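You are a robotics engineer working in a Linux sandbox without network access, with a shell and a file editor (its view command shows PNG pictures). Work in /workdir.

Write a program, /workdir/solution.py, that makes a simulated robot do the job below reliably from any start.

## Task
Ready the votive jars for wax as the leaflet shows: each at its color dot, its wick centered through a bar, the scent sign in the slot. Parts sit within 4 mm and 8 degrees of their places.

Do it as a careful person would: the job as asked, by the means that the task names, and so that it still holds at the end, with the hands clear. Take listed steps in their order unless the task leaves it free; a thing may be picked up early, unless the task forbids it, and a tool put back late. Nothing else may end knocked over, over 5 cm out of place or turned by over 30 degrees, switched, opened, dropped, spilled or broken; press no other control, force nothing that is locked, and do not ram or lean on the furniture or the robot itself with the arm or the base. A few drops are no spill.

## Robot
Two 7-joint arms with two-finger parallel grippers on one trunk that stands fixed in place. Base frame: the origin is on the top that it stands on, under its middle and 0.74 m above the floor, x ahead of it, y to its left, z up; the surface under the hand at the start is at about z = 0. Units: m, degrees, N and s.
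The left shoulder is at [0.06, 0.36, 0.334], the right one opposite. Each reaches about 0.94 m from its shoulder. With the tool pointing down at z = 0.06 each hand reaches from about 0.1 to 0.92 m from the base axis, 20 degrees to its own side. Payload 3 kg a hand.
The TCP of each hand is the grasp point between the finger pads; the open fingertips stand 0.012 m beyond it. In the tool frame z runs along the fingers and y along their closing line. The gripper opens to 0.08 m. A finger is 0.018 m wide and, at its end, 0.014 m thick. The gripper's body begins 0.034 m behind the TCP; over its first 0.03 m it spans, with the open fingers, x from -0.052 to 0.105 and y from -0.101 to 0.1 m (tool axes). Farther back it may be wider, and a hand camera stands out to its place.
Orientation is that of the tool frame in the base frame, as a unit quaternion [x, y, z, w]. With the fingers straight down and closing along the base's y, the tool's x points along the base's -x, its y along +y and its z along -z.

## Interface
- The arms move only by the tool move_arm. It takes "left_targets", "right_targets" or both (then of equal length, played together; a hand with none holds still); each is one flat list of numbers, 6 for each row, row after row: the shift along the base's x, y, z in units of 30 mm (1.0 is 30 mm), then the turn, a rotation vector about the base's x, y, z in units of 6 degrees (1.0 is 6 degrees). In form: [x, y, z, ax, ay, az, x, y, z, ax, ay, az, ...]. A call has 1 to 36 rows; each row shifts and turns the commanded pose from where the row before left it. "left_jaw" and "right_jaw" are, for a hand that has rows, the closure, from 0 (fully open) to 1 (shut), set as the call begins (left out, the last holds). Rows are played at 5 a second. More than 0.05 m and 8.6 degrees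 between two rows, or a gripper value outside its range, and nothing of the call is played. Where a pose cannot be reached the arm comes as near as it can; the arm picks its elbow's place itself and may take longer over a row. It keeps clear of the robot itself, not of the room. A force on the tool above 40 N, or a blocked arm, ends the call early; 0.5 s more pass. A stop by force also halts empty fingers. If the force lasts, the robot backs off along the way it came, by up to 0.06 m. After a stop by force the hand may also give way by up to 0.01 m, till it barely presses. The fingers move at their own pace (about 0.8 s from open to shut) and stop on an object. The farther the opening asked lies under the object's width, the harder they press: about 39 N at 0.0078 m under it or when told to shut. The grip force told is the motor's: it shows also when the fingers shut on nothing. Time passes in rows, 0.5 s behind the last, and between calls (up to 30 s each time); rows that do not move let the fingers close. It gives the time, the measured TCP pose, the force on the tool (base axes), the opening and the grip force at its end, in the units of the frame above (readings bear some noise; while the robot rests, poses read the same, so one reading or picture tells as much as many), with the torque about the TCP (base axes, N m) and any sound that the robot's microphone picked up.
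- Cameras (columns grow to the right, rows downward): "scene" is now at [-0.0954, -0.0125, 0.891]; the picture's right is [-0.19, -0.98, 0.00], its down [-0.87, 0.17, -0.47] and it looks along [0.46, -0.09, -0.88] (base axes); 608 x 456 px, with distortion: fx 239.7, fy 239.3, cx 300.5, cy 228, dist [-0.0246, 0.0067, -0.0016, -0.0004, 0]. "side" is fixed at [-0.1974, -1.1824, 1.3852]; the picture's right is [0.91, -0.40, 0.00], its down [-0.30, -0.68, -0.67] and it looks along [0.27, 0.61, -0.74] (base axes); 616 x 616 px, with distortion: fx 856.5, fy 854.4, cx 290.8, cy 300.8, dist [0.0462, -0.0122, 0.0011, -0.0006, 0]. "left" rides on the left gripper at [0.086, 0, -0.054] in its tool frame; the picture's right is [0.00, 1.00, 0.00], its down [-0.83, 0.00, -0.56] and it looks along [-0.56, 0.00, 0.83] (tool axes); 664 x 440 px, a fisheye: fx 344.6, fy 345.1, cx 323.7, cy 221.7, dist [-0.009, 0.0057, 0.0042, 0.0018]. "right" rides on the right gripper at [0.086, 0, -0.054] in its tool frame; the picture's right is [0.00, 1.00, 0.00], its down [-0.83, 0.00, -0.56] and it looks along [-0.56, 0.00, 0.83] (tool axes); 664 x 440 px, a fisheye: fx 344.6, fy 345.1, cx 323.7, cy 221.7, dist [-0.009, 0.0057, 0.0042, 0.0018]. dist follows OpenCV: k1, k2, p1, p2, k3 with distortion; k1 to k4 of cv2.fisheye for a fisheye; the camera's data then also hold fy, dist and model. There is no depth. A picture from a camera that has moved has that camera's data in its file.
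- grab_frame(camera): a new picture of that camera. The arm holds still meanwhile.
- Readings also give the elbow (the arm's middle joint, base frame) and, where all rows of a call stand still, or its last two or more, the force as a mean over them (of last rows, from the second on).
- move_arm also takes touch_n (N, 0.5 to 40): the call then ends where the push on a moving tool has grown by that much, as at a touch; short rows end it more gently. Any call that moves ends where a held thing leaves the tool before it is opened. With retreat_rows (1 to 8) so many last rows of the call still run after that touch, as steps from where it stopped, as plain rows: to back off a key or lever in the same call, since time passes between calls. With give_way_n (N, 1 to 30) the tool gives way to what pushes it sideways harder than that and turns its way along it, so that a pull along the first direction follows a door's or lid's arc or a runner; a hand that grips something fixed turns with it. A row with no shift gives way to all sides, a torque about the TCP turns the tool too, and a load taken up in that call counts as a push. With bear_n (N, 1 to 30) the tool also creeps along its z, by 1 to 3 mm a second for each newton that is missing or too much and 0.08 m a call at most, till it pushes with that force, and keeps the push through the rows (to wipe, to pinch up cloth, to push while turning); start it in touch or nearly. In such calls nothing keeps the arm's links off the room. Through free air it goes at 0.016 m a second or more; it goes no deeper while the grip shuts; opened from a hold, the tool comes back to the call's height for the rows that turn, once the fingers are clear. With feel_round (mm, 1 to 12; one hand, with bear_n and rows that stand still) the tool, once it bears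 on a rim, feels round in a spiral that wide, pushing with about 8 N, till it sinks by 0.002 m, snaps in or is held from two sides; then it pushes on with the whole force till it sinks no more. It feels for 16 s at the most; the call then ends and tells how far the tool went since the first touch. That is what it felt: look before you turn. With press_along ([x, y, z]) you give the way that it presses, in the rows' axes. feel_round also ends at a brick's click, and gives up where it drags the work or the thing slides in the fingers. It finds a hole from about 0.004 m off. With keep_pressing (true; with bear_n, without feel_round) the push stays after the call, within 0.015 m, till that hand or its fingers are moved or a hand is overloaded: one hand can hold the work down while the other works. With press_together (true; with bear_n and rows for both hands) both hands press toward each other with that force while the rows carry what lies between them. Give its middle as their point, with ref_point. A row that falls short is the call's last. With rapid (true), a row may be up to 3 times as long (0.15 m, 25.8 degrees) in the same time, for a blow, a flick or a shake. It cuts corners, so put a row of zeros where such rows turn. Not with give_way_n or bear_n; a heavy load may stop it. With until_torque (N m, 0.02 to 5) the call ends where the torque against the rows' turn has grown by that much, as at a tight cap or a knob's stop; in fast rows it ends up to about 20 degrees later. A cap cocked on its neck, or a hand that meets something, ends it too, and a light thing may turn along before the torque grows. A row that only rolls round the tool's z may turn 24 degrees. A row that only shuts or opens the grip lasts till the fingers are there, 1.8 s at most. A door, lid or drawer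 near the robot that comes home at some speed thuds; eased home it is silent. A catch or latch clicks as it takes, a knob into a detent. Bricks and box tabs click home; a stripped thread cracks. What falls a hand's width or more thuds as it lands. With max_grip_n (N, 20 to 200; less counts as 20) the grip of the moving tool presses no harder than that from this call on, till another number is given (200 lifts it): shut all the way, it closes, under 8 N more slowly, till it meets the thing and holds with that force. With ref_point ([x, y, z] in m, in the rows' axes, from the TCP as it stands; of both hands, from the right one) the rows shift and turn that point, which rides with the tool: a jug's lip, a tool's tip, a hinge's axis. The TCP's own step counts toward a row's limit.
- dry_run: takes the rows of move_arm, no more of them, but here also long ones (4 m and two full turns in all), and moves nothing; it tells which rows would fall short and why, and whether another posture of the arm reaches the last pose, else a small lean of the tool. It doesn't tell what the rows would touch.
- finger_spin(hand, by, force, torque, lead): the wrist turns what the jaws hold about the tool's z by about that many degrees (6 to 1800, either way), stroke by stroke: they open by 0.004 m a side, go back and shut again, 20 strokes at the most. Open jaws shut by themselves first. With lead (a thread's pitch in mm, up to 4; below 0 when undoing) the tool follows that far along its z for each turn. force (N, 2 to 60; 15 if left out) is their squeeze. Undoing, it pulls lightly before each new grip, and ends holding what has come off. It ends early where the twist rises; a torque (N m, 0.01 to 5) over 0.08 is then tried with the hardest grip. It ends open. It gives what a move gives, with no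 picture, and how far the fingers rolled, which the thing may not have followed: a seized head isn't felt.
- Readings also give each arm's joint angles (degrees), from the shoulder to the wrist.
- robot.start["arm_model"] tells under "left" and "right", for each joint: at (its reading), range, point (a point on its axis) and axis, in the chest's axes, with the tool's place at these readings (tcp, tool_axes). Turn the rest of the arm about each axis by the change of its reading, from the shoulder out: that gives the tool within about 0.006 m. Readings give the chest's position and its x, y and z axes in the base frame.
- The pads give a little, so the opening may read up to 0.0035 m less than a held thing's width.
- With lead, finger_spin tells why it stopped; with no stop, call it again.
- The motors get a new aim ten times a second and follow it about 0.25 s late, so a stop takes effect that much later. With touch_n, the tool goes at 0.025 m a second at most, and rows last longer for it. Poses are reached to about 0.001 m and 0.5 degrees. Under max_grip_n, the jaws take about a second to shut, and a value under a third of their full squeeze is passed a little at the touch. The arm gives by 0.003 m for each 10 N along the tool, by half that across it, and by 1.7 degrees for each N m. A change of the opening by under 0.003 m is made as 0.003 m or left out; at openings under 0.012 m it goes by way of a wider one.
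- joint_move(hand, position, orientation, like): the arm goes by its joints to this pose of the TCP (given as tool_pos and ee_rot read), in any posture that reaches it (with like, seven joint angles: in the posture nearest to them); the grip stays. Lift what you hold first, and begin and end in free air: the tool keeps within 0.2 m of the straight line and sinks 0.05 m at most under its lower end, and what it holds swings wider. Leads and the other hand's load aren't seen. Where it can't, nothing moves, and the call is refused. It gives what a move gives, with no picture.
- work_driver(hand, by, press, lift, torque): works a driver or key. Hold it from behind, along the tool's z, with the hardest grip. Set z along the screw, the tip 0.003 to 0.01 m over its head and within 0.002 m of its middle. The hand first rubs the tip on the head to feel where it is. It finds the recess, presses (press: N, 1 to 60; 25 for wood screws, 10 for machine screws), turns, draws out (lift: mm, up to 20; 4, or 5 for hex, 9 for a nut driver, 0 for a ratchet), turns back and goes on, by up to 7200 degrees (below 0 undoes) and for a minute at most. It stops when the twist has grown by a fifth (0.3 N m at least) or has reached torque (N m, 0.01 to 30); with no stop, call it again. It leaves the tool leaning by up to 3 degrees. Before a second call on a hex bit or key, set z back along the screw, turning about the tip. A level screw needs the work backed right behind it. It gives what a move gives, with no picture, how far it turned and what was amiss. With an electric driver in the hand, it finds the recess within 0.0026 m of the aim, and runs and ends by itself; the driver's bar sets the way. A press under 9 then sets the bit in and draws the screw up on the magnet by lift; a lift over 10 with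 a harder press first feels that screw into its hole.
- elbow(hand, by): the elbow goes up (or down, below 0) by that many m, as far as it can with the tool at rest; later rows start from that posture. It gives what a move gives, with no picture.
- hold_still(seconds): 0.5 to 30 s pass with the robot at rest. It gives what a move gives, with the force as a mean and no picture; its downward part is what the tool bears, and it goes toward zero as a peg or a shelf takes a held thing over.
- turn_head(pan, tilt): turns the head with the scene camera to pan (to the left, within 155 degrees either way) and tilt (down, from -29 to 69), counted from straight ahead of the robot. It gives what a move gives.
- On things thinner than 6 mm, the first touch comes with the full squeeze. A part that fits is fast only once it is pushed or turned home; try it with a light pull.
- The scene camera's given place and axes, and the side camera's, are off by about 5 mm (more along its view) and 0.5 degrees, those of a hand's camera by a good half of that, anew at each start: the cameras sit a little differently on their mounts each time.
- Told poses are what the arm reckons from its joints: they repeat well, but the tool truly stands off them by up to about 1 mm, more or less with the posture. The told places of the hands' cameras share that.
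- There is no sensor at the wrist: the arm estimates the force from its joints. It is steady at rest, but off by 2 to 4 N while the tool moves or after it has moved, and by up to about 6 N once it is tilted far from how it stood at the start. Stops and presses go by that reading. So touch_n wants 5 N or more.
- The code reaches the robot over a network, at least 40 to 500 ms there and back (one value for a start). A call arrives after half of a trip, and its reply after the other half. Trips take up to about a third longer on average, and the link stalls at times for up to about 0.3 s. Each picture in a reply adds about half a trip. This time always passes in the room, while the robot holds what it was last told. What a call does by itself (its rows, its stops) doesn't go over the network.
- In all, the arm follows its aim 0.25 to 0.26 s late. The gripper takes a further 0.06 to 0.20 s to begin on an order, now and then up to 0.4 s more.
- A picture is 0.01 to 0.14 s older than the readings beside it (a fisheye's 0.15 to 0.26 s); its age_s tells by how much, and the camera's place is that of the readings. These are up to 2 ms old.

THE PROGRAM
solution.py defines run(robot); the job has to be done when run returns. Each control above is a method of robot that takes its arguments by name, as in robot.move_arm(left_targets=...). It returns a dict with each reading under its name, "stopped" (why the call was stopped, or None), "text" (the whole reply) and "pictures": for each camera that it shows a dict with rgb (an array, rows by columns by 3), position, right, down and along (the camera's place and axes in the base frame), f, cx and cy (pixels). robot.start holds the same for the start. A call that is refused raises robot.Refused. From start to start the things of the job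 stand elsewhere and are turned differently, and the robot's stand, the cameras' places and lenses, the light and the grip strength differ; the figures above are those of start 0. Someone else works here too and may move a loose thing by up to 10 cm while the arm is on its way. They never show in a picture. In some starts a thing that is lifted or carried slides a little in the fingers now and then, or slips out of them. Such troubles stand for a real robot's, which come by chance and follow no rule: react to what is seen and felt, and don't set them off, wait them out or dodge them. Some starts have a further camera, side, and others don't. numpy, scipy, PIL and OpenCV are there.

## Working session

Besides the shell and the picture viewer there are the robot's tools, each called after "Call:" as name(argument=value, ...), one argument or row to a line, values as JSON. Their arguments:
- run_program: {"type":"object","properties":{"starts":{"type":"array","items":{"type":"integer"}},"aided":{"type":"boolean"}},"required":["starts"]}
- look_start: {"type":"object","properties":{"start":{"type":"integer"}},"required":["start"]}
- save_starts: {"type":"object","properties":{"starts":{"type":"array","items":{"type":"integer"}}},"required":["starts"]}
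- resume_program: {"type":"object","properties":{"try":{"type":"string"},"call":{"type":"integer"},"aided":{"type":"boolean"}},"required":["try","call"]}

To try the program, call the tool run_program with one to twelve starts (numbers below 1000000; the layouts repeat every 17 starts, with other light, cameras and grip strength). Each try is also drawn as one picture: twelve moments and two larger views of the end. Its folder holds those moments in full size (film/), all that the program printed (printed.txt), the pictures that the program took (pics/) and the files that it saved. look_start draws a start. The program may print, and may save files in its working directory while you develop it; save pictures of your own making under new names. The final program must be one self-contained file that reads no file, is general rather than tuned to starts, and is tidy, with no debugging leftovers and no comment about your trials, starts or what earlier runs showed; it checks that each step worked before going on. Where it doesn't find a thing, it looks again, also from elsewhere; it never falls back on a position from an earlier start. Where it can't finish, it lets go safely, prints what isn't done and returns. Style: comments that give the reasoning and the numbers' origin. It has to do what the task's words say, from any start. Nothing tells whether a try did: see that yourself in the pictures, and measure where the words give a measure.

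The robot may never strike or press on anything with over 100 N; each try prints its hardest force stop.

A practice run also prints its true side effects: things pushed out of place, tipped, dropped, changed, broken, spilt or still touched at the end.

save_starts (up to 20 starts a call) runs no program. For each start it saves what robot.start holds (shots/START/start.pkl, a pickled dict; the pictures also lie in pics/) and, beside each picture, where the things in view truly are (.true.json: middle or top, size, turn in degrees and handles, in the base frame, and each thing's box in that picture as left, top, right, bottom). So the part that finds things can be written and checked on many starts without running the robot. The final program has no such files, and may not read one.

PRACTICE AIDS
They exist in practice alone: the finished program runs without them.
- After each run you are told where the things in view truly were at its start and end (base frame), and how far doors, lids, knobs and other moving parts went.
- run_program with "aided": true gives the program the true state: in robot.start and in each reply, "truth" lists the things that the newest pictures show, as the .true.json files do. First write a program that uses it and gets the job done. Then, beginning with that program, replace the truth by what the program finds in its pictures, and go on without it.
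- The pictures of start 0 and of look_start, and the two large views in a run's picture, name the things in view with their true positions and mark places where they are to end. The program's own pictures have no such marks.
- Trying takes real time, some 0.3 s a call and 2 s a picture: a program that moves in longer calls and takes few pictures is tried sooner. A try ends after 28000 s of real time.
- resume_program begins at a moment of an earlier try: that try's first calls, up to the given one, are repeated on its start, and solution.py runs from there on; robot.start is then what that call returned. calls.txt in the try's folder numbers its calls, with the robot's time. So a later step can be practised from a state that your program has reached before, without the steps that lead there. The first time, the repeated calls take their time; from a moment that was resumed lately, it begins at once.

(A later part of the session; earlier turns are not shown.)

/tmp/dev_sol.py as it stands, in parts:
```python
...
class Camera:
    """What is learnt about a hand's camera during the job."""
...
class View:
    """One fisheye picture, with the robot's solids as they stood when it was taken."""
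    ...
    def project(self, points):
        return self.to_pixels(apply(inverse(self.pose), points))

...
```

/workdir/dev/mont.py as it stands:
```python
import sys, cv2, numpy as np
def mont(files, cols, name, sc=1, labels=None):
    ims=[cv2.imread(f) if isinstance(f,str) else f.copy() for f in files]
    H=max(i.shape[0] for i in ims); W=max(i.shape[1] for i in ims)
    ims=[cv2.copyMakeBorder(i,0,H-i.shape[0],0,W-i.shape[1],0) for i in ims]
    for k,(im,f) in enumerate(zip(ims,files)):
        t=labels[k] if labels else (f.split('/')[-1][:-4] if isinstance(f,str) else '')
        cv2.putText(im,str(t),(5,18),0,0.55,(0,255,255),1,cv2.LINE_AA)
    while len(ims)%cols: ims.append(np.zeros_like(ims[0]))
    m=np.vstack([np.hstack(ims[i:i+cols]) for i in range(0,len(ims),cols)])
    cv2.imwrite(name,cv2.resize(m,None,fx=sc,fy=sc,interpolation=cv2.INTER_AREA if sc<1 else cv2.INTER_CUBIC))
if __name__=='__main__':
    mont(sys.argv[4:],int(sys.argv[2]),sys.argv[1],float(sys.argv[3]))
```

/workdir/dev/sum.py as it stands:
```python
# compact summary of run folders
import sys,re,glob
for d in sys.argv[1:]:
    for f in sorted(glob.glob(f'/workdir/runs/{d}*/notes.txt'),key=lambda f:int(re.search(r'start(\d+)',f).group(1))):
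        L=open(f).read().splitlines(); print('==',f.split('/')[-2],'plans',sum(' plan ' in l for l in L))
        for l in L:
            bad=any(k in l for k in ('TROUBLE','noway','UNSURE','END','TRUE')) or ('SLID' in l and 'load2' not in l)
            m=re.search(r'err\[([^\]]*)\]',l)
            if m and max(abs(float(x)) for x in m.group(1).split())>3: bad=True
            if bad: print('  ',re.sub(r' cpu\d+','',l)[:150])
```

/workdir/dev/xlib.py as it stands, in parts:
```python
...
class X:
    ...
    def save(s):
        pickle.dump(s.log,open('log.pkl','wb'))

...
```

Call:
run_program(
  starts=[32,21,22,23,24,25,26,27],
  aided=true,
)

```text
start 32: the program ran to its end; ended at 536 s after 366 calls; force stops 0; side effects: none; picture: runs/023_start32/film.png
truly, at the start (base frame, m): amber votive jar middle [0.285, 0.231, 0.031], turned 94.0 degrees; tabbed wick middle [0.19, -0.201, 0.045], turned -124.0 degrees; wick bar middle [0.485, -0.119, 0.007], turned -83.0 degrees; green votive jar middle [0.442, 0.226, 0.031], turned 53.0 degrees; tabbed wick middle [0.329, -0.348, 0.045], turned -111.0 degrees; wick bar middle [0.4, -0.331, 0.007], turned -23.0 degrees; blue votive jar middle [0.293, 0.375, 0.031], turned 179.0 degrees; tabbed wick middle [0.298, -0.273, 0.045], turned -116.0 degrees; wick bar middle [0.297, -0.437, 0.007], turned -108.0 degrees; scent sign middle [0.506, -0.304, 0.038], turned -116.0 degrees; leaflet middle [0.64, -0.017, 0.133], turned -88.0 degrees; sign block middle [0.506, -0.304, 0.013], turned -116.0 degrees; scent oil tin middle [0.699, -0.52, 0.055], turned 0.0 degrees; soy wax box middle [0.689, 0.48, 0.07], turned -84.0 degrees
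truly, at the end (base frame, m): amber votive jar middle [0.35, 0.08, 0.041], turned 139.0 degrees; tabbed wick middle [0.349, 0.08, 0.063], turned -128.0 degrees; wick bar middle [0.349, 0.079, 0.075], turned 0.0 degrees; green votive jar middle [0.35, -0.02, 0.041], turned 54.0 degrees; tabbed wick middle [0.35, -0.019, 0.063], turned 143.0 degrees; wick bar middle [0.351, -0.12, 0.075], turned -180.0 degrees; blue votive jar middle [0.35, -0.12, 0.041], turned 164.0 degrees; tabbed wick middle [0.35, -0.119, 0.063], turned -113.0 degrees; wick bar middle [0.35, -0.02, 0.075], turned 180.0 degrees; scent sign middle [0.408, -0.019, 0.04], turned -90.0 degrees

start 21: the program ran to its end; ended at 517 s after 362 calls; force stops 0; side effects: none; picture: runs/023_start21/film.png
truly, at the start (base frame, m): amber votive jar middle [0.233, 0.163, 0.031], turned -153.0 degrees; tabbed wick middle [0.229, -0.251, 0.045], turned -54.0 degrees; wick bar middle [0.354, -0.253, 0.007], turned -5.0 degrees; green votive jar middle [0.441, 0.281, 0.031], turned -145.0 degrees; tabbed wick middle [0.171, -0.226, 0.045], turned -71.0 degrees; wick bar middle [0.332, -0.348, 0.007], turned 12.0 degrees; blue votive jar middle [0.257, 0.293, 0.031], turned -28.0 degrees; tabbed wick middle [0.331, -0.397, 0.045], turned -124.0 degrees; wick bar middle [0.547, -0.39, 0.007], turned 177.0 degrees; scent sign middle [0.463, -0.292, 0.038], turned -88.0 degrees; leaflet middle [0.595, 0.003, 0.133], turned -98.0 degrees; sign block middle [0.463, -0.292, 0.013], turned -88.0 degrees; scent oil tin middle [0.699, -0.52, 0.055], turned 0.0 degrees; soy wax box middle [0.689, 0.48, 0.07], turned -84.0 degrees
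truly, at the end (base frame, m): amber votive jar middle [0.35, 0.079, 0.041], turned -139.0 degrees; tabbed wick middle [0.349, 0.079, 0.063], turned -49.0 degrees; wick bar middle [0.349, -0.02, 0.075], turned 0.0 degrees; green votive jar middle [0.35, -0.02, 0.041], turned -146.0 degrees; tabbed wick middle [0.35, -0.121, 0.063], turned -82.0 degrees; wick bar middle [0.349, 0.081, 0.075], turned 0.0 degrees; blue votive jar middle [0.349, -0.121, 0.041], turned 2.0 degrees; tabbed wick middle [0.35, -0.02, 0.063], turned -143.0 degrees; wick bar middle [0.349, -0.12, 0.075], turned 180.0 degrees; scent sign middle [0.407, -0.019, 0.04], turned -90.0 degrees

start 22: the program ran to its end; ended at 683 s after 443 calls; force stops 0; side effects: none; picture: runs/023_start22/film.png
truly, at the start (base frame, m): amber votive jar middle [0.295, 0.233, 0.031], turned 83.0 degrees; tabbed wick middle [0.186, -0.185, 0.045], turned -123.0 degrees; wick bar middle [0.373, -0.229, 0.007], turned -19.0 degrees; green votive jar middle [0.428, 0.224, 0.031], turned 39.0 degrees; tabbed wick middle [0.248, -0.253, 0.045], turned -62.0 degrees; wick bar middle [0.336, -0.282, 0.007], turned -1.0 degrees; blue votive jar middle [0.105, 0.237, 0.031], turned -134.0 degrees; tabbed wick middle [0.123, -0.241, 0.045], turned -63.0 degrees; wick bar middle [0.345, -0.382, 0.007], turned -170.0 degrees; scent sign middle [0.45, -0.324, 0.038], turned -81.0 degrees; scent oil tin middle [0.699, -0.52, 0.055], turned 0.0 degrees; leaflet middle [0.591, -0.086, 0.133], turned -91.0 degrees; sign block middle [0.45, -0.324, 0.013], turned -81.0 degrees; soy wax box middle [0.689, 0.48, 0.07], turned -84.0 degrees
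truly, at the end (base frame, m): amber votive jar middle [0.349, 0.081, 0.041], turned 128.0 degrees; tabbed wick middle [0.349, 0.081, 0.063], turned -127.0 degrees; wick bar middle [0.35, -0.02, 0.075], turned 0.0 degrees; green votive jar middle [0.35, -0.021, 0.041], turned 39.0 degrees; tabbed wick middle [0.349, -0.12, 0.063], turned -68.0 degrees; wick bar middle [0.35, -0.12, 0.075], turned 0.0 degrees; blue votive jar middle [0.349, -0.121, 0.041], turned 139.0 degrees; tabbed wick middle [0.349, -0.021, 0.063], turned -94.0 degrees; wick bar middle [0.348, 0.08, 0.075], turned 180.0 degrees; scent sign middle [0.408, -0.021, 0.04], turned 90.0 degrees

start 23: the program ran to its end; ended at 541 s after 336 calls; force stops 0; side effects: none; picture: runs/023_start23/film.png
truly, at the start (base frame, m): amber votive jar middle [0.363, 0.299, 0.031], turned 146.0 degrees; tabbed wick middle [0.256, -0.092, 0.045], turned -107.0 degrees; wick bar middle [0.335, -0.117, 0.007], turned -1.0 degrees; green votive jar middle [0.533, 0.392, 0.031], turned 81.0 degrees; tabbed wick middle [0.179, -0.175, 0.045], turned -54.0 degrees; wick bar middle [0.356, -0.174, 0.007], turned 146.0 degrees; blue votive jar middle [0.363, 0.402, 0.031], turned 100.0 degrees; tabbed wick middle [0.311, -0.278, 0.045], turned -62.0 degrees; wick bar middle [0.419, -0.268, 0.007], turned 79.0 degrees; scent sign middle [0.462, -0.134, 0.038], turned -83.0 degrees; sign block middle [0.462, -0.134, 0.013], turned -83.0 degrees; leaflet middle [0.612, 0.113, 0.133], turned -87.0 degrees; soy wax box middle [0.689, 0.58, 0.07], turned -84.0 degrees; scent oil tin middle [0.699, -0.42, 0.055], turned 0.0 degrees
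truly, at the end (base frame, m): amber votive jar middle [0.35, 0.18, 0.041], turned 176.0 degrees; tabbed wick middle [0.349, 0.08, 0.063], turned -108.0 degrees; wick bar middle [0.349, -0.018, 0.075], turned 0.0 degrees; green votive jar middle [0.35, 0.08, 0.041], turned 6.0 degrees; tabbed wick middle [0.349, 0.18, 0.063], turned -52.0 degrees; wick bar middle [0.35, 0.18, 0.075], turned -179.0 degrees; blue votive jar middle [0.349, -0.02, 0.041], turned 70.0 degrees; tabbed wick middle [0.349, -0.02, 0.063], turned -63.0 degrees; wick bar middle [0.349, 0.081, 0.075], turned 0.0 degrees; scent sign middle [0.407, 0.079, 0.04], turned -90.0 degrees

start 24: the program ran to its end; ended at 571 s after 411 calls; force stops 0; side effects: none; picture: runs/023_start24/film.png
truly, at the start (base frame, m): amber votive jar middle [0.407, 0.286, 0.031], turned -69.0 degrees; tabbed wick middle [0.255, -0.138, 0.045], turned -104.0 degrees; wick bar middle [0.56, -0.079, 0.007], turned 162.0 degrees; green votive jar middle [0.391, 0.379, 0.031], turned -75.0 degrees; tabbed wick middle [0.309, -0.256, 0.045], turned -107.0 degrees; wick bar middle [0.326, -0.19, 0.007], turned 35.0 degrees; blue votive jar middle [0.237, 0.267, 0.031], turned -86.0 degrees; tabbed wick middle [0.142, -0.186, 0.045], turned -86.0 degrees; wick bar middle [0.401, -0.297, 0.007], turned -25.0 degrees; scent sign middle [0.496, -0.206, 0.038], turned -63.0 degrees; leaflet middle [0.624, 0.21, 0.133], turned -79.0 degrees; sign block middle [0.496, -0.206, 0.013], turned -63.0 degrees; scent oil tin middle [0.699, -0.42, 0.055], turned 0.0 degrees; soy wax box middle [0.689, 0.58, 0.07], turned -84.0 degrees
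truly, at the end (base frame, m): amber votive jar middle [0.349, 0.179, 0.041], turned -83.0 degrees; tabbed wick middle [0.349, 0.08, 0.063], turned -97.0 degrees; wick bar middle [0.349, 0.181, 0.075], turned 180.0 degrees; green votive jar middle [0.349, 0.079, 0.041], turned -120.0 degrees; tabbed wick middle [0.349, 0.179, 0.063], turned -94.0 degrees; wick bar middle [0.35, 0.079, 0.075], turned 180.0 degrees; blue votive jar middle [0.349, -0.02, 0.041], turned -86.0 degrees; tabbed wick middle [0.349, -0.02, 0.063], turned -96.0 degrees; wick bar middle [0.348, -0.021, 0.075], turned -179.0 degrees; scent sign middle [0.408, 0.08, 0.04], turned 90.0 degrees

start 25: the program ran to its end; ended at 465 s after 331 calls; force stops 0; side effects: none; picture: runs/023_start25/film.png
truly, at the start (base frame, m): amber votive jar middle [0.185, 0.2, 0.031], turned -112.0 degrees; tabbed wick middle [0.167, -0.031, 0.045], turned -88.0 degrees; wick bar middle [0.373, -0.142, 0.007], turned 34.0 degrees; green votive jar middle [0.424, 0.366, 0.031], turned 88.0 degrees; tabbed wick middle [0.278, -0.191, 0.045], turned -117.0 degrees; wick bar middle [0.351, -0.211, 0.007], turned -11.0 degrees; blue votive jar middle [0.275, 0.398, 0.031], turned -30.0 degrees; tabbed wick middle [0.189, -0.278, 0.045], turned -67.0 degrees; wick bar middle [0.42, -0.393, 0.007], turned -157.0 degrees; scent sign middle [0.454, -0.223, 0.038], turned -101.0 degrees; leaflet middle [0.621, 0.009, 0.133], turned -93.0 degrees; scent oil tin middle [0.699, -0.42, 0.055], turned 0.0 degrees; sign block middle [0.454, -0.223, 0.013], turned -101.0 degrees; soy wax box middle [0.689, 0.58, 0.07], turned -84.0 degrees
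truly, at the end (base frame, m): amber votive jar middle [0.349, 0.18, 0.041], turned -112.0 degrees; tabbed wick middle [0.349, 0.18, 0.063], turned -83.0 degrees; wick bar middle [0.349, 0.08, 0.075], turned 180.0 degrees; green votive jar middle [0.349, 0.08, 0.041], turned 88.0 degrees; tabbed wick middle [0.35, 0.08, 0.063], turned -116.0 degrees; wick bar middle [0.35, 0.181, 0.075], turned 180.0 degrees; blue votive jar middle [0.35, -0.02, 0.041], turned -30.0 degrees; tabbed wick middle [0.35, -0.019, 0.063], turned -67.0 degrees; wick bar middle [0.349, -0.019, 0.075], turned -180.0 degrees; scent sign middle [0.407, 0.081, 0.04], turned -90.0 degrees

start 26: the program ran to its end; ended at 522 s after 348 calls; force stops 0; side effects: none; picture: runs/023_start26/film.png
truly, at the start (base frame, m): amber votive jar middle [0.203, 0.074, 0.031], turned 65.0 degrees; tabbed wick middle [0.302, -0.242, 0.045], turned -119.0 degrees; wick bar middle [0.249, -0.139, 0.007], turned -110.0 degrees; green votive jar middle [0.347, 0.21, 0.031], turned 129.0 degrees; tabbed wick middle [0.37, -0.226, 0.045], turned -59.0 degrees; wick bar middle [0.322, -0.342, 0.007], turned -36.0 degrees; blue votive jar middle [0.058, 0.194, 0.031], turned 140.0 degrees; tabbed wick middle [0.231, -0.273, 0.045], turned -110.0 degrees; wick bar middle [0.435, -0.427, 0.007], turned 14.0 degrees; scent sign middle [0.53, -0.246, 0.038], turned -65.0 degrees; leaflet middle [0.62, 0.035, 0.133], turned -88.0 degrees; sign block middle [0.53, -0.246, 0.013], turned -65.0 degrees; scent oil tin middle [0.699, -0.52, 0.055], turned 0.0 degrees
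truly, at the end (base frame, m): amber votive jar middle [0.35, 0.081, 0.041], turned 66.0 degrees; tabbed wick middle [0.35, 0.08, 0.063], turned -119.0 degrees; wick bar middle [0.35, 0.079, 0.075], turned 0.0 degrees; green votive jar middle [0.35, -0.02, 0.041], turned 130.0 degrees; tabbed wick middle [0.35, -0.119, 0.063], turned -62.0 degrees; wick bar middle [0.35, -0.12, 0.075], turned 0.0 degrees; blue votive jar middle [0.35, -0.12, 0.041], turned 95.0 degrees; tabbed wick middle [0.351, -0.019, 0.063], turned -112.0 degrees; wick bar middle [0.35, -0.02, 0.075], turned 0.0 degrees; scent sign middle [0.407, -0.019, 0.04], turned 90.0 degrees

start 27: the program ran to its end; ended at 527 s after 330 calls; force stops 0; side effects: none; picture: runs/023_start27/film.png
truly, at the start (base frame, m): amber votive jar middle [0.24, 0.4, 0.031], turned 22.0 degrees; tabbed wick middle [0.23, -0.012, 0.045], turned -125.0 degrees; wick bar middle [0.354, 0.008, 0.009], turned 13.0 degrees; green votive jar middle [0.392, 0.569, 0.031], turned -20.0 degrees; tabbed wick middle [0.13, 0.01, 0.045], turned -63.0 degrees; wick bar middle [0.326, -0.054, 0.007], turned -19.0 degrees; blue votive jar middle [0.199, 0.578, 0.031], turned 115.0 degrees; tabbed wick middle [0.241, -0.153, 0.045], turned -61.0 degrees; wick bar middle [0.444, -0.214, 0.007], turned 19.0 degrees; scent sign middle [0.466, -0.095, 0.038], turned -111.0 degrees; leaflet middle [0.573, 0.264, 0.133], turned -99.0 degrees; sign block middle [0.466, -0.095, 0.013], turned -111.0 degrees; soy wax box middle [0.689, 0.68, 0.07], turned -84.0 degrees
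truly, at the end (base frame, m): amber votive jar middle [0.35, 0.28, 0.041], turned 23.0 degrees; tabbed wick middle [0.349, 0.18, 0.063], turned -128.0 degrees; wick bar middle [0.35, 0.28, 0.075], turned 180.0 degrees; green votive jar middle [0.349, 0.18, 0.041], turned -64.0 degrees; tabbed wick middle [0.35, 0.28, 0.063], turned -64.0 degrees; wick bar middle [0.35, 0.18, 0.075], turned 0.0 degrees; blue votive jar middle [0.349, 0.079, 0.041], turned 40.0 degrees; tabbed wick middle [0.348, 0.079, 0.063], turned -52.0 degrees; wick bar middle [0.349, 0.079, 0.075], turned -180.0 degrees; scent sign middle [0.407, 0.181, 0.04], turned -90.0 degrees
```

```bash
cd /workdir; python3 dev/sum.py 023; cd dev; cat > q3.py <<'E'
from off import *
from PIL import Image
ims=[]
for run in ('023_start22','023_start26','023_start25'):
    L=pickle.load(open(f'../runs/{run}/log.pkl','rb'))
    for tag,h,p,r in L[-3:]:
        s=[t for t in r['truth'] if 'scent sign' in t['name']]
        if not s: continue
        c=np.array(s[0]['centre']); v=View(p,Camera(),[]); x,y=v.project(c[None])[0]
        im=Image.fromarray(p['rgb']).crop((int(x)-80,int(y)-80,int(x)+80,int(y)+80)).resize((400,400),Image.LANCZOS); ims.append(np.array(im)); print(run,s[0]['yaw'],np.round(np.array(p['position'])-c,2))
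mont(ims,3) if 0 else Image.fromarray(np.vstack([np.hstack(ims[i:i+3]) for i in range(0,len(ims)-2,3)])).save('../v/m.png')
E
python3 q3.py
```

```text
== 023_start21 plans 11
   [106 p22 154s] TROUBLE the left hand ended 128 mm and 31 degrees off its goal (stopped in row 4 (left hand): the held thing left the tool; the command
   [180 p37 250s] refit bar err[-1.7 -3.1 1.6] y-0.3 t0/0 s0.82c0.77n55 
   [334 p70 474s] TRUE slide scent sign [-1.5 -1. 0.1] tilt 0 at [ 0.407 -0.02 0.062]
   [360 p74 512s] END []
== 023_start22 plans 12
   [120 p24 194s] noway the right arm would fall short of the blue jar
   [123 p24 196s] noway the right arm would fall short of the blue jar
   [137 p27 218s] load blue jar err[-0.7 -0.3 0.3] t0/0 s1.00c0.32n83 SLID [ 1.6 -0.5 1.2 -0. -0.1 -0. ] 0.0537
   [162 p32 262s] load wick err[-1. -1. -2.2] t1/0 s0.95c0.90n41 SLID [-0.1 -0.7 2.1 0.1 -0.7 0. ] 0.0031
   [307 p62 500s] load sign err[0. 3. 5.2] y0.2 t3/4 s1.00c0.97n40 SLID [ 0.2 -0.5 5.8 0. 3.8 -0. ] 0.0037
   [311 p63 509s] load sign err[-0.3 -3.3 4.2] y0.2 t0/7 s1.00c0.95n40 [ 0.1 0. 0.1 0. 0.2 -0.2] 0.0037
   [351 p64 559s] TRUE slide scent sign [-1.4 -1.4 2.4] tilt 5 at [ 0.405 -0.019 0.06 ]
   [351 p64 559s] load sign err[ 0.9 -2.4 3.7] y-0.3 t1/5 s1.00c0.96n40 [-0.1 -0.1 -0.9 -0.1 1. 0.4] 0.0037
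   [391 p65 610s] TRUE slide scent sign [ 0.8 -0.9 1.8] tilt 4 at [ 0.405 -0.02 0.06 ]
   [441 p69 678s] END []
== 023_start23 plans 10
   [250 p53 408s] load bar err[-0.6 0.1 3.3] y-0.1 t0/0 s1.00c1.00n46 [-0.3 0.9 -0.2 -0.1 0. 0.2] 0.0173
   [334 p68 537s] END []
== 023_start24 plans 11
   [73 p15 111s] refit amber jar err[-46.2 -74.3 0.8] t0/0 s0.03c0.00n120 GONE
   [90 p19 131s] refit amber jar err[-46.2 -74.3 0.8] t0/0 s0.12c-0.02n474 GONE
   [409 p74 565s] END []
== 023_start25 plans 10
   [329 p67 460s] END []
== 023_start26 plans 12
   [123 p24 190s] noway the right arm would fall short of the blue jar
   [123 p24 190s] noway the right hand has no free way
   [238 p47 363s] load bar err[1.6 0.5 0.2] y-0.5 t1/0 s0.96c0.97n46 SLID [-2.3 0.2 0.5 -0. 0.6 -0.1] 0.0172
   [346 p67 518s] END []
== 023_start27 plans 10
   [108 p23 176s] load blue jar err[-1.2 1.3 0.2] t0/0 s0.93c0.79n90 SLID [1.8 1.5 0.8 0.3 0. 0.2] 0.0537
   [252 p53 401s] load bar err[-1.2 0.3 0.2] y-0.1 t0/1 s0.90c0.93n51 SLID [ 1. 1.6 0.3 -0.1 0.2 0.4] 0.017
   [277 p58 442s] load bar err[-0.5 0.9 0.3] y-0.0 t4/4 s0.98c0.95n54 SLID [ 1.3 1.5 1.8 -0.1 3.9 0.3] 0.017
   [328 p68 521s] END []
== 023_start32 plans 12
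   [232 p49 347s] refit bar err[71. 35. 0.5] y-1.9 t0/0 s0.32c0.00n37 GONE
   [250 p53 371s] refit bar err[71. 35. 0.5] y-1.9 t0/0 s0.05c-0.00n264 GONE
   [312 p67 463s] load bar err[ 3.5 -0.2 0.2] y0.2 t0/0 s1.00c0.44n22 [-0.1 -0. 0. -0. 0. 0.1] 0.0174
   [364 p76 531s] END []
023_start22 90.0 [-0.01  0.05  0.24]
023_start22 90.0 [ 0.09 -0.16  0.16]
023_start22 90.0 [-0.18  0.02  0.16]
023_start26 90.0 [-0.    0.05  0.24]
023_start26 90.0 [ 0.15 -0.1   0.16]
023_start26 90.0 [-0.18  0.02  0.16]
023_start25 -90.0 [-0.01  0.05  0.24]
023_start25 -90.0 [ 0.16 -0.08  0.16]
023_start25 -90.0 [-0.18 -0.01  0.16]
```

View /workdir/v/m.png

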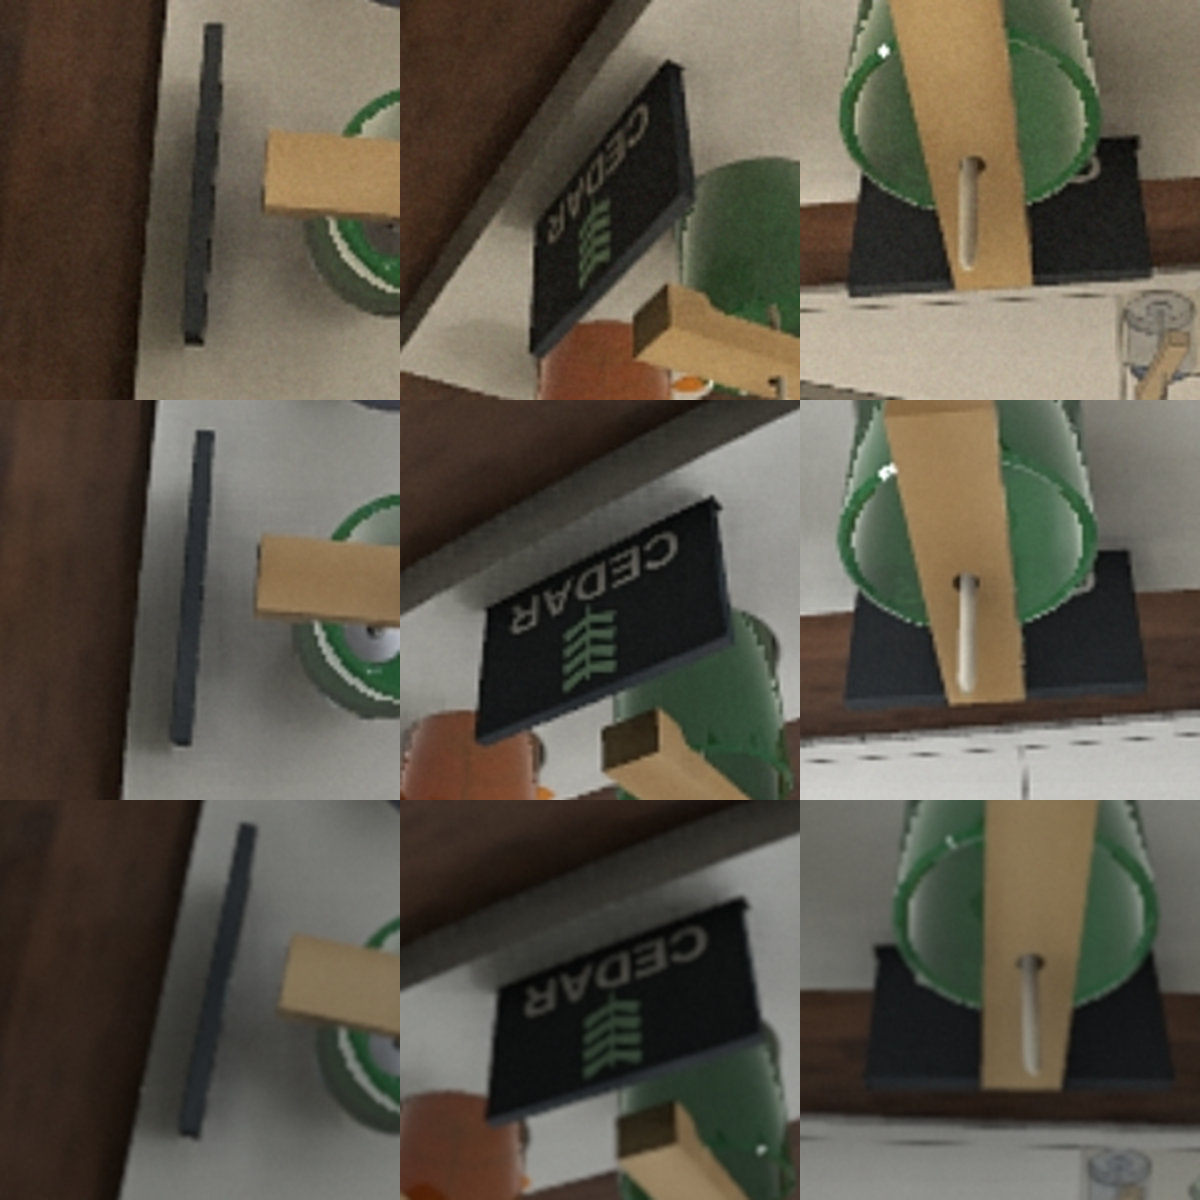

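```bash
cd /workdir; awk '/plan sign/{f=1} f' runs/023_start22/notes.txt | cut -c1-140 | awk '!/down/ || /stopped/' | sed 's/stopped in row//; s/cpu[0-9]*//' | awk '!/down/ || (++n%3==0)'; grep -n "def fit_held" -A32 src/40_vision.py; for r in runs/021* runs/023*; do awk '/plan sign/{f=1} f' $r/notes.txt | grep -c "down.*stopped" ; done | tr '\n' ' '
```

```text
[294 p59 482s ] plan sign 2.62 right [ 0.4552 -0.357 0.0736 -80.6782 14.755 0.126 ] -> [ 0.4067 -0.0207 0.01 ]
[299 p60 489s ] refit sign err[-0.2 -0.5 1. ] y0.5 t0/0 s0.98c1.00n52 
[303 p61 494s ] refit sign err[-0.1 -0.4 0.4] y0.5 t0/0 s0.94c1.00n52 
[304 p61 497s ] held [ 0.7 0. 0.8 -0. -0.1 0. ] 0.0041
[307 p62 500s ] held? s0.82c0.95n38 1.38 s1.00c0.97n40 2.12
[307 p62 500s ] load sign err[0. 3. 5.2] y0.2 t3/4 s1.00c0.97n40 SLID [ 0.2 -0.5 5.8 0. 3.8 -0. ] 0.0037
[311 p63 509s ] load sign err[-0.3 -3.3 4.2] y0.2 t0/7 s1.00c0.95n40 [ 0.1 0. 0.1 0. 0.2 -0.2] 0.0037
[311 p63 509s ] tray s0.96c0.66n75 [0.7 0.7 0.2]
[322 p63 524s ] down [ 0.1 4.6 18.2]  4 (ri [-1.1, 1.3, -0.3]
[334 p63 539s ] down [ 0.6 4. 18. ]  4 (ri [-0.3, -0.1, -0.1]
[346 p63 555s ] down [-0.3 4.2 18. ]  5 (ri [-0.5, 0.1, -1.4]
[351 p64 559s ] TRUE slide scent sign [-1.4 -1.4 2.4] tilt 5 at [ 0.405 -0.019 0.06 ]
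[351 p64 559s ] held? s0.95c0.97n40 2.01 s1.00c0.96n40 2.23
[351 p64 559s ] load sign err[ 0.9 -2.4 3.7] y-0.3 t1/5 s1.00c0.96n40 [-0.1 -0.1 -0.9 -0.1 1. 0.4] 0.0037
[351 p64 559s ] tray s1.00c0.80n57 [0.7 0.7 0.7]
[362 p64 575s ] down [ 0.1 4.3 17.9]  5 (ri [-0.9, -0.4, -0.9]
[374 p64 590s ] down [ 0.8 4.6 17.7]  4 (ri [-1.4, -0.4, -0.8]
[391 p65 610s ] TRUE slide scent sign [ 0.8 -0.9 1.8] tilt 4 at [ 0.405 -0.02 0.06 ]
[391 p65 610s ] load sign err[ 0.4 -1.5 2. ] y0.4 t1/4 s1.00c0.97n40 [ 0.1 -0.1 -0.3 0. 0.3 -0.1] 0.0037
[391 p65 610s ] tray s0.97c0.67n72 [0.6 0.9 0.2]
[398 p65 621s ] down [ 1. 4.5 18.1]  5 (ri [-1.1, 1.9, -1.3]
[410 p65 637s ] down [ 0.8 4.1 18. ]  5 (ri [-1.4, 0.3, -1.3]
[425 p65 657s ] down [0.4 2.2 6. ]  6 (ri [0.5, 0.5, -0.1]
[429 p66 662s ] refit sign err[-0.6 0. -0.2] y0.1 t0/0 s1.00c0.85n52 
[441 p69 678s ] refit amber jar err[ 0.1 -1.4 0.6] t0/0 s0.78c0.16n144 
[441 p69 678s ] refit green jar err[-0.7 -0.4 1. ] t0/0 s0.88c0.34n210 
[441 p69 678s ] refit blue jar err[-0.5 -0. 1. ] t0/0 s0.89c0.14n206 
[441 p69 678s ] refit sign err[-0.7 -0.5 0.7] y-0.2 t0/0 s0.89c0.88n142 
[441 p69 678s ] refit bar err[-0.2 0.3 1.3] y-0.2 t0/0 s0.97c0.84n198 
[441 p69 678s ] refit bar err[ 0.2 -1. 1.2] y-0.4 t0/0 s0.92c0.95n134 
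[441 p69 678s ] refit bar err[ 0.1 -0.7 1.5] y-0.2 t0/0 s0.94c0.93n184 
[441 p69 678s ] refit wick err[-0.4 -0.2 0.1] t0/1 s0.90c0.44n59 
[441 p69 678s ] refit wick err[ 0.3 -1.6 0. ] t1/0 s0.78c0.83n37 s0.95c0.84n37 
[441 p69 678s ] refit wick err[ 0.2 -0.2 0.1] t0/1 s0.90c0.50n50 
[441 p69 678s ] END []
340:def fit_held(shape, expected, tool, view, solids):
341-    """Fits a held thing. Between the pads it can only slide and turn about the closing line."""
342-    firm = [fit_outline(shape, expected, [view], solids,
343-                        np.array([5e-4, 0.001, 5e-4, 0.5, 0.5, 0.5]), tool, (reach, 3, 2))
344-            for reach in (3, 7)]
345-    slides = [tool @ turn("y", angle) @ inverse(tool) for angle in (0, -4, 4, -9, 9)]
346-    slides += [shift(z=-0.004) @ slide for slide in slides[:3]]
347-    slides += [shift(*x * tool[:3, 0]) for x in (-0.003, 0.003)]
348-    slid = [fit_outline(shape, slide @ expected, [view], solids,
349-                        np.array([0.002, 0.001, 0.002, 0.5, 4, 0.5]), tool, reaches=(7, 4, 3, 2))
350-            for slide in slides]
351-    # Most of the outline would slide along itself; what runs along the closing line tells.
352-    telling = copy.copy(shape)
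353-    telling.outline = shape.outline[np.abs(
354-        shape.outline[:, TANGENT] @ expected[:3, :3].T @ tool[:3, 1]) > 0.7]
355-
356-    def merit(fit):
357-        part = rate(telling, fit.pose, [view], solids)
358-        distance, angle = shape.error(fit.pose, expected)
359-        return (quality(fit) + part.sharp * part.points / (part.points + 2)
360-                - 20 * distance - angle / 60)
361-
362-    firm, best = max(firm, key=merit), max(slid, key=merit)
363-    if merit(best) > merit(firm) + 0.1: note('held?', firm, round(merit(firm),2), best, round(merit(best),2))
364-    return best if is_sure(best) and best.points >= 15 and merit(best) > merit(firm) + 0.15 else firm
365-
366-
367-def flat_slack(shape, pose, shift_by, turn_by):
368-    """The slack of a thing that lies on a level top, whose height the arm tells to 1 mm."""
369-    stands = shape.is_round and abs(pose[2, 2]) > 0.9
370-    return np.array([shift_by, shift_by, 0.0007, 0.1, 0.1, 0.01 if stands else turn_by])
371-
372-
4 2 9 2 24 3 15 2 3 1 2 
```

```bash
cd /workdir; for r in 021_start6 021_start13 021_start15 023_start21 023_start23 023_start24 023_start25 023_start26 023_start27 023_start32; do echo $r $(awk '/plan sign/{f=1} f' $r runs/$r/notes.txt 2>/dev/null | wc -l); awk '/plan sign/{f=1} f' runs/$r/notes.txt | sed 's/^\[[^]]*\] //' | awk '/^plan/{printf "%s %s ",$4,$0~/-> /?substr($0,index($0,"->")):""} /^load/{l=substr($0,11,34)} /^tray/{printf "\n   %s %s dips:",l,substr($0,index($0,"["))} /^down.*stopped/{printf "x"} END{print ""}'; done
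```

```text
021_start6 0
right -> [0.407 0.0802 0.01 ] 
   err[0.1 0.7 0.9] y0.1 t1/1 s0.85c0 [0.1 0.4 1.1] dips:xxxxxxxxx
021_start13 0
left -> [0.4088 0.0301 0.01 ] 
   err[ 1.4 0.2 -0.7] y0.2 t0/0 s1.00 [ 0.4 -0.2 0.2] dips:xxxx
021_start15 0
right -> [ 0.4062 -0.0204 0.01 ] 
   err[-0.9 -0.5 0.3] y0.0 t0/0 s0.98 [0.4 0.8 0.9] dips:xx
023_start21 0
left -> [ 0.4085 -0.0216 0.01 ] 
   err[ 1.2 -1.5 0. ] y0.2 t0/0 s1.00 [ 0.1 -0. 0.2] dips:xx
023_start23 0
left -> [0.4079 0.0808 0.01 ] 
   err[0.3 2.4 0.4] y-0.0 t0/0 s0.98c [-0. -0.1 -0.2] dips:xxx
023_start24 0
right -> [0.4064 0.0793 0.01 ] 
   err[-0.3 -0.3 1.4] y-0.3 t0/0 s1.0 [0.2 0.5 1.2] dips:xxxxxxxxx
   err[-0.5 0.4 0.8] y0.1 t0/1 s1.00c [0.5 0.8 1. ] dips:xxxxxx
023_start25 0
right -> [0.4081 0.0803 0.01 ] 
   err[0.3 0.8 1. ] y-0.4 t1/1 s0.96c [-0.6 0.5 1. ] dips:xx
023_start26 0
right -> [ 0.4081 -0.0195 0.01 ] 
   err[-0.1 0.3 0.9] y-0.4 t0/0 s1.00 [-0.8 0.2 0.9] dips:xxx
023_start27 0
right -> [0.4068 0.1809 0.01 ] 
   err[-1.5 0.1 -0.3] y0.0 t0/0 s1.00 [-0.3 -0.9 0.1] dips:x
023_start32 0
right -> [ 0.4088 -0.0195 0.01 ] 
   err[ 0.1 -1. 0.6] y-0.4 t0/0 s1.00 [-1. -0. 0.5] dips:xx
```

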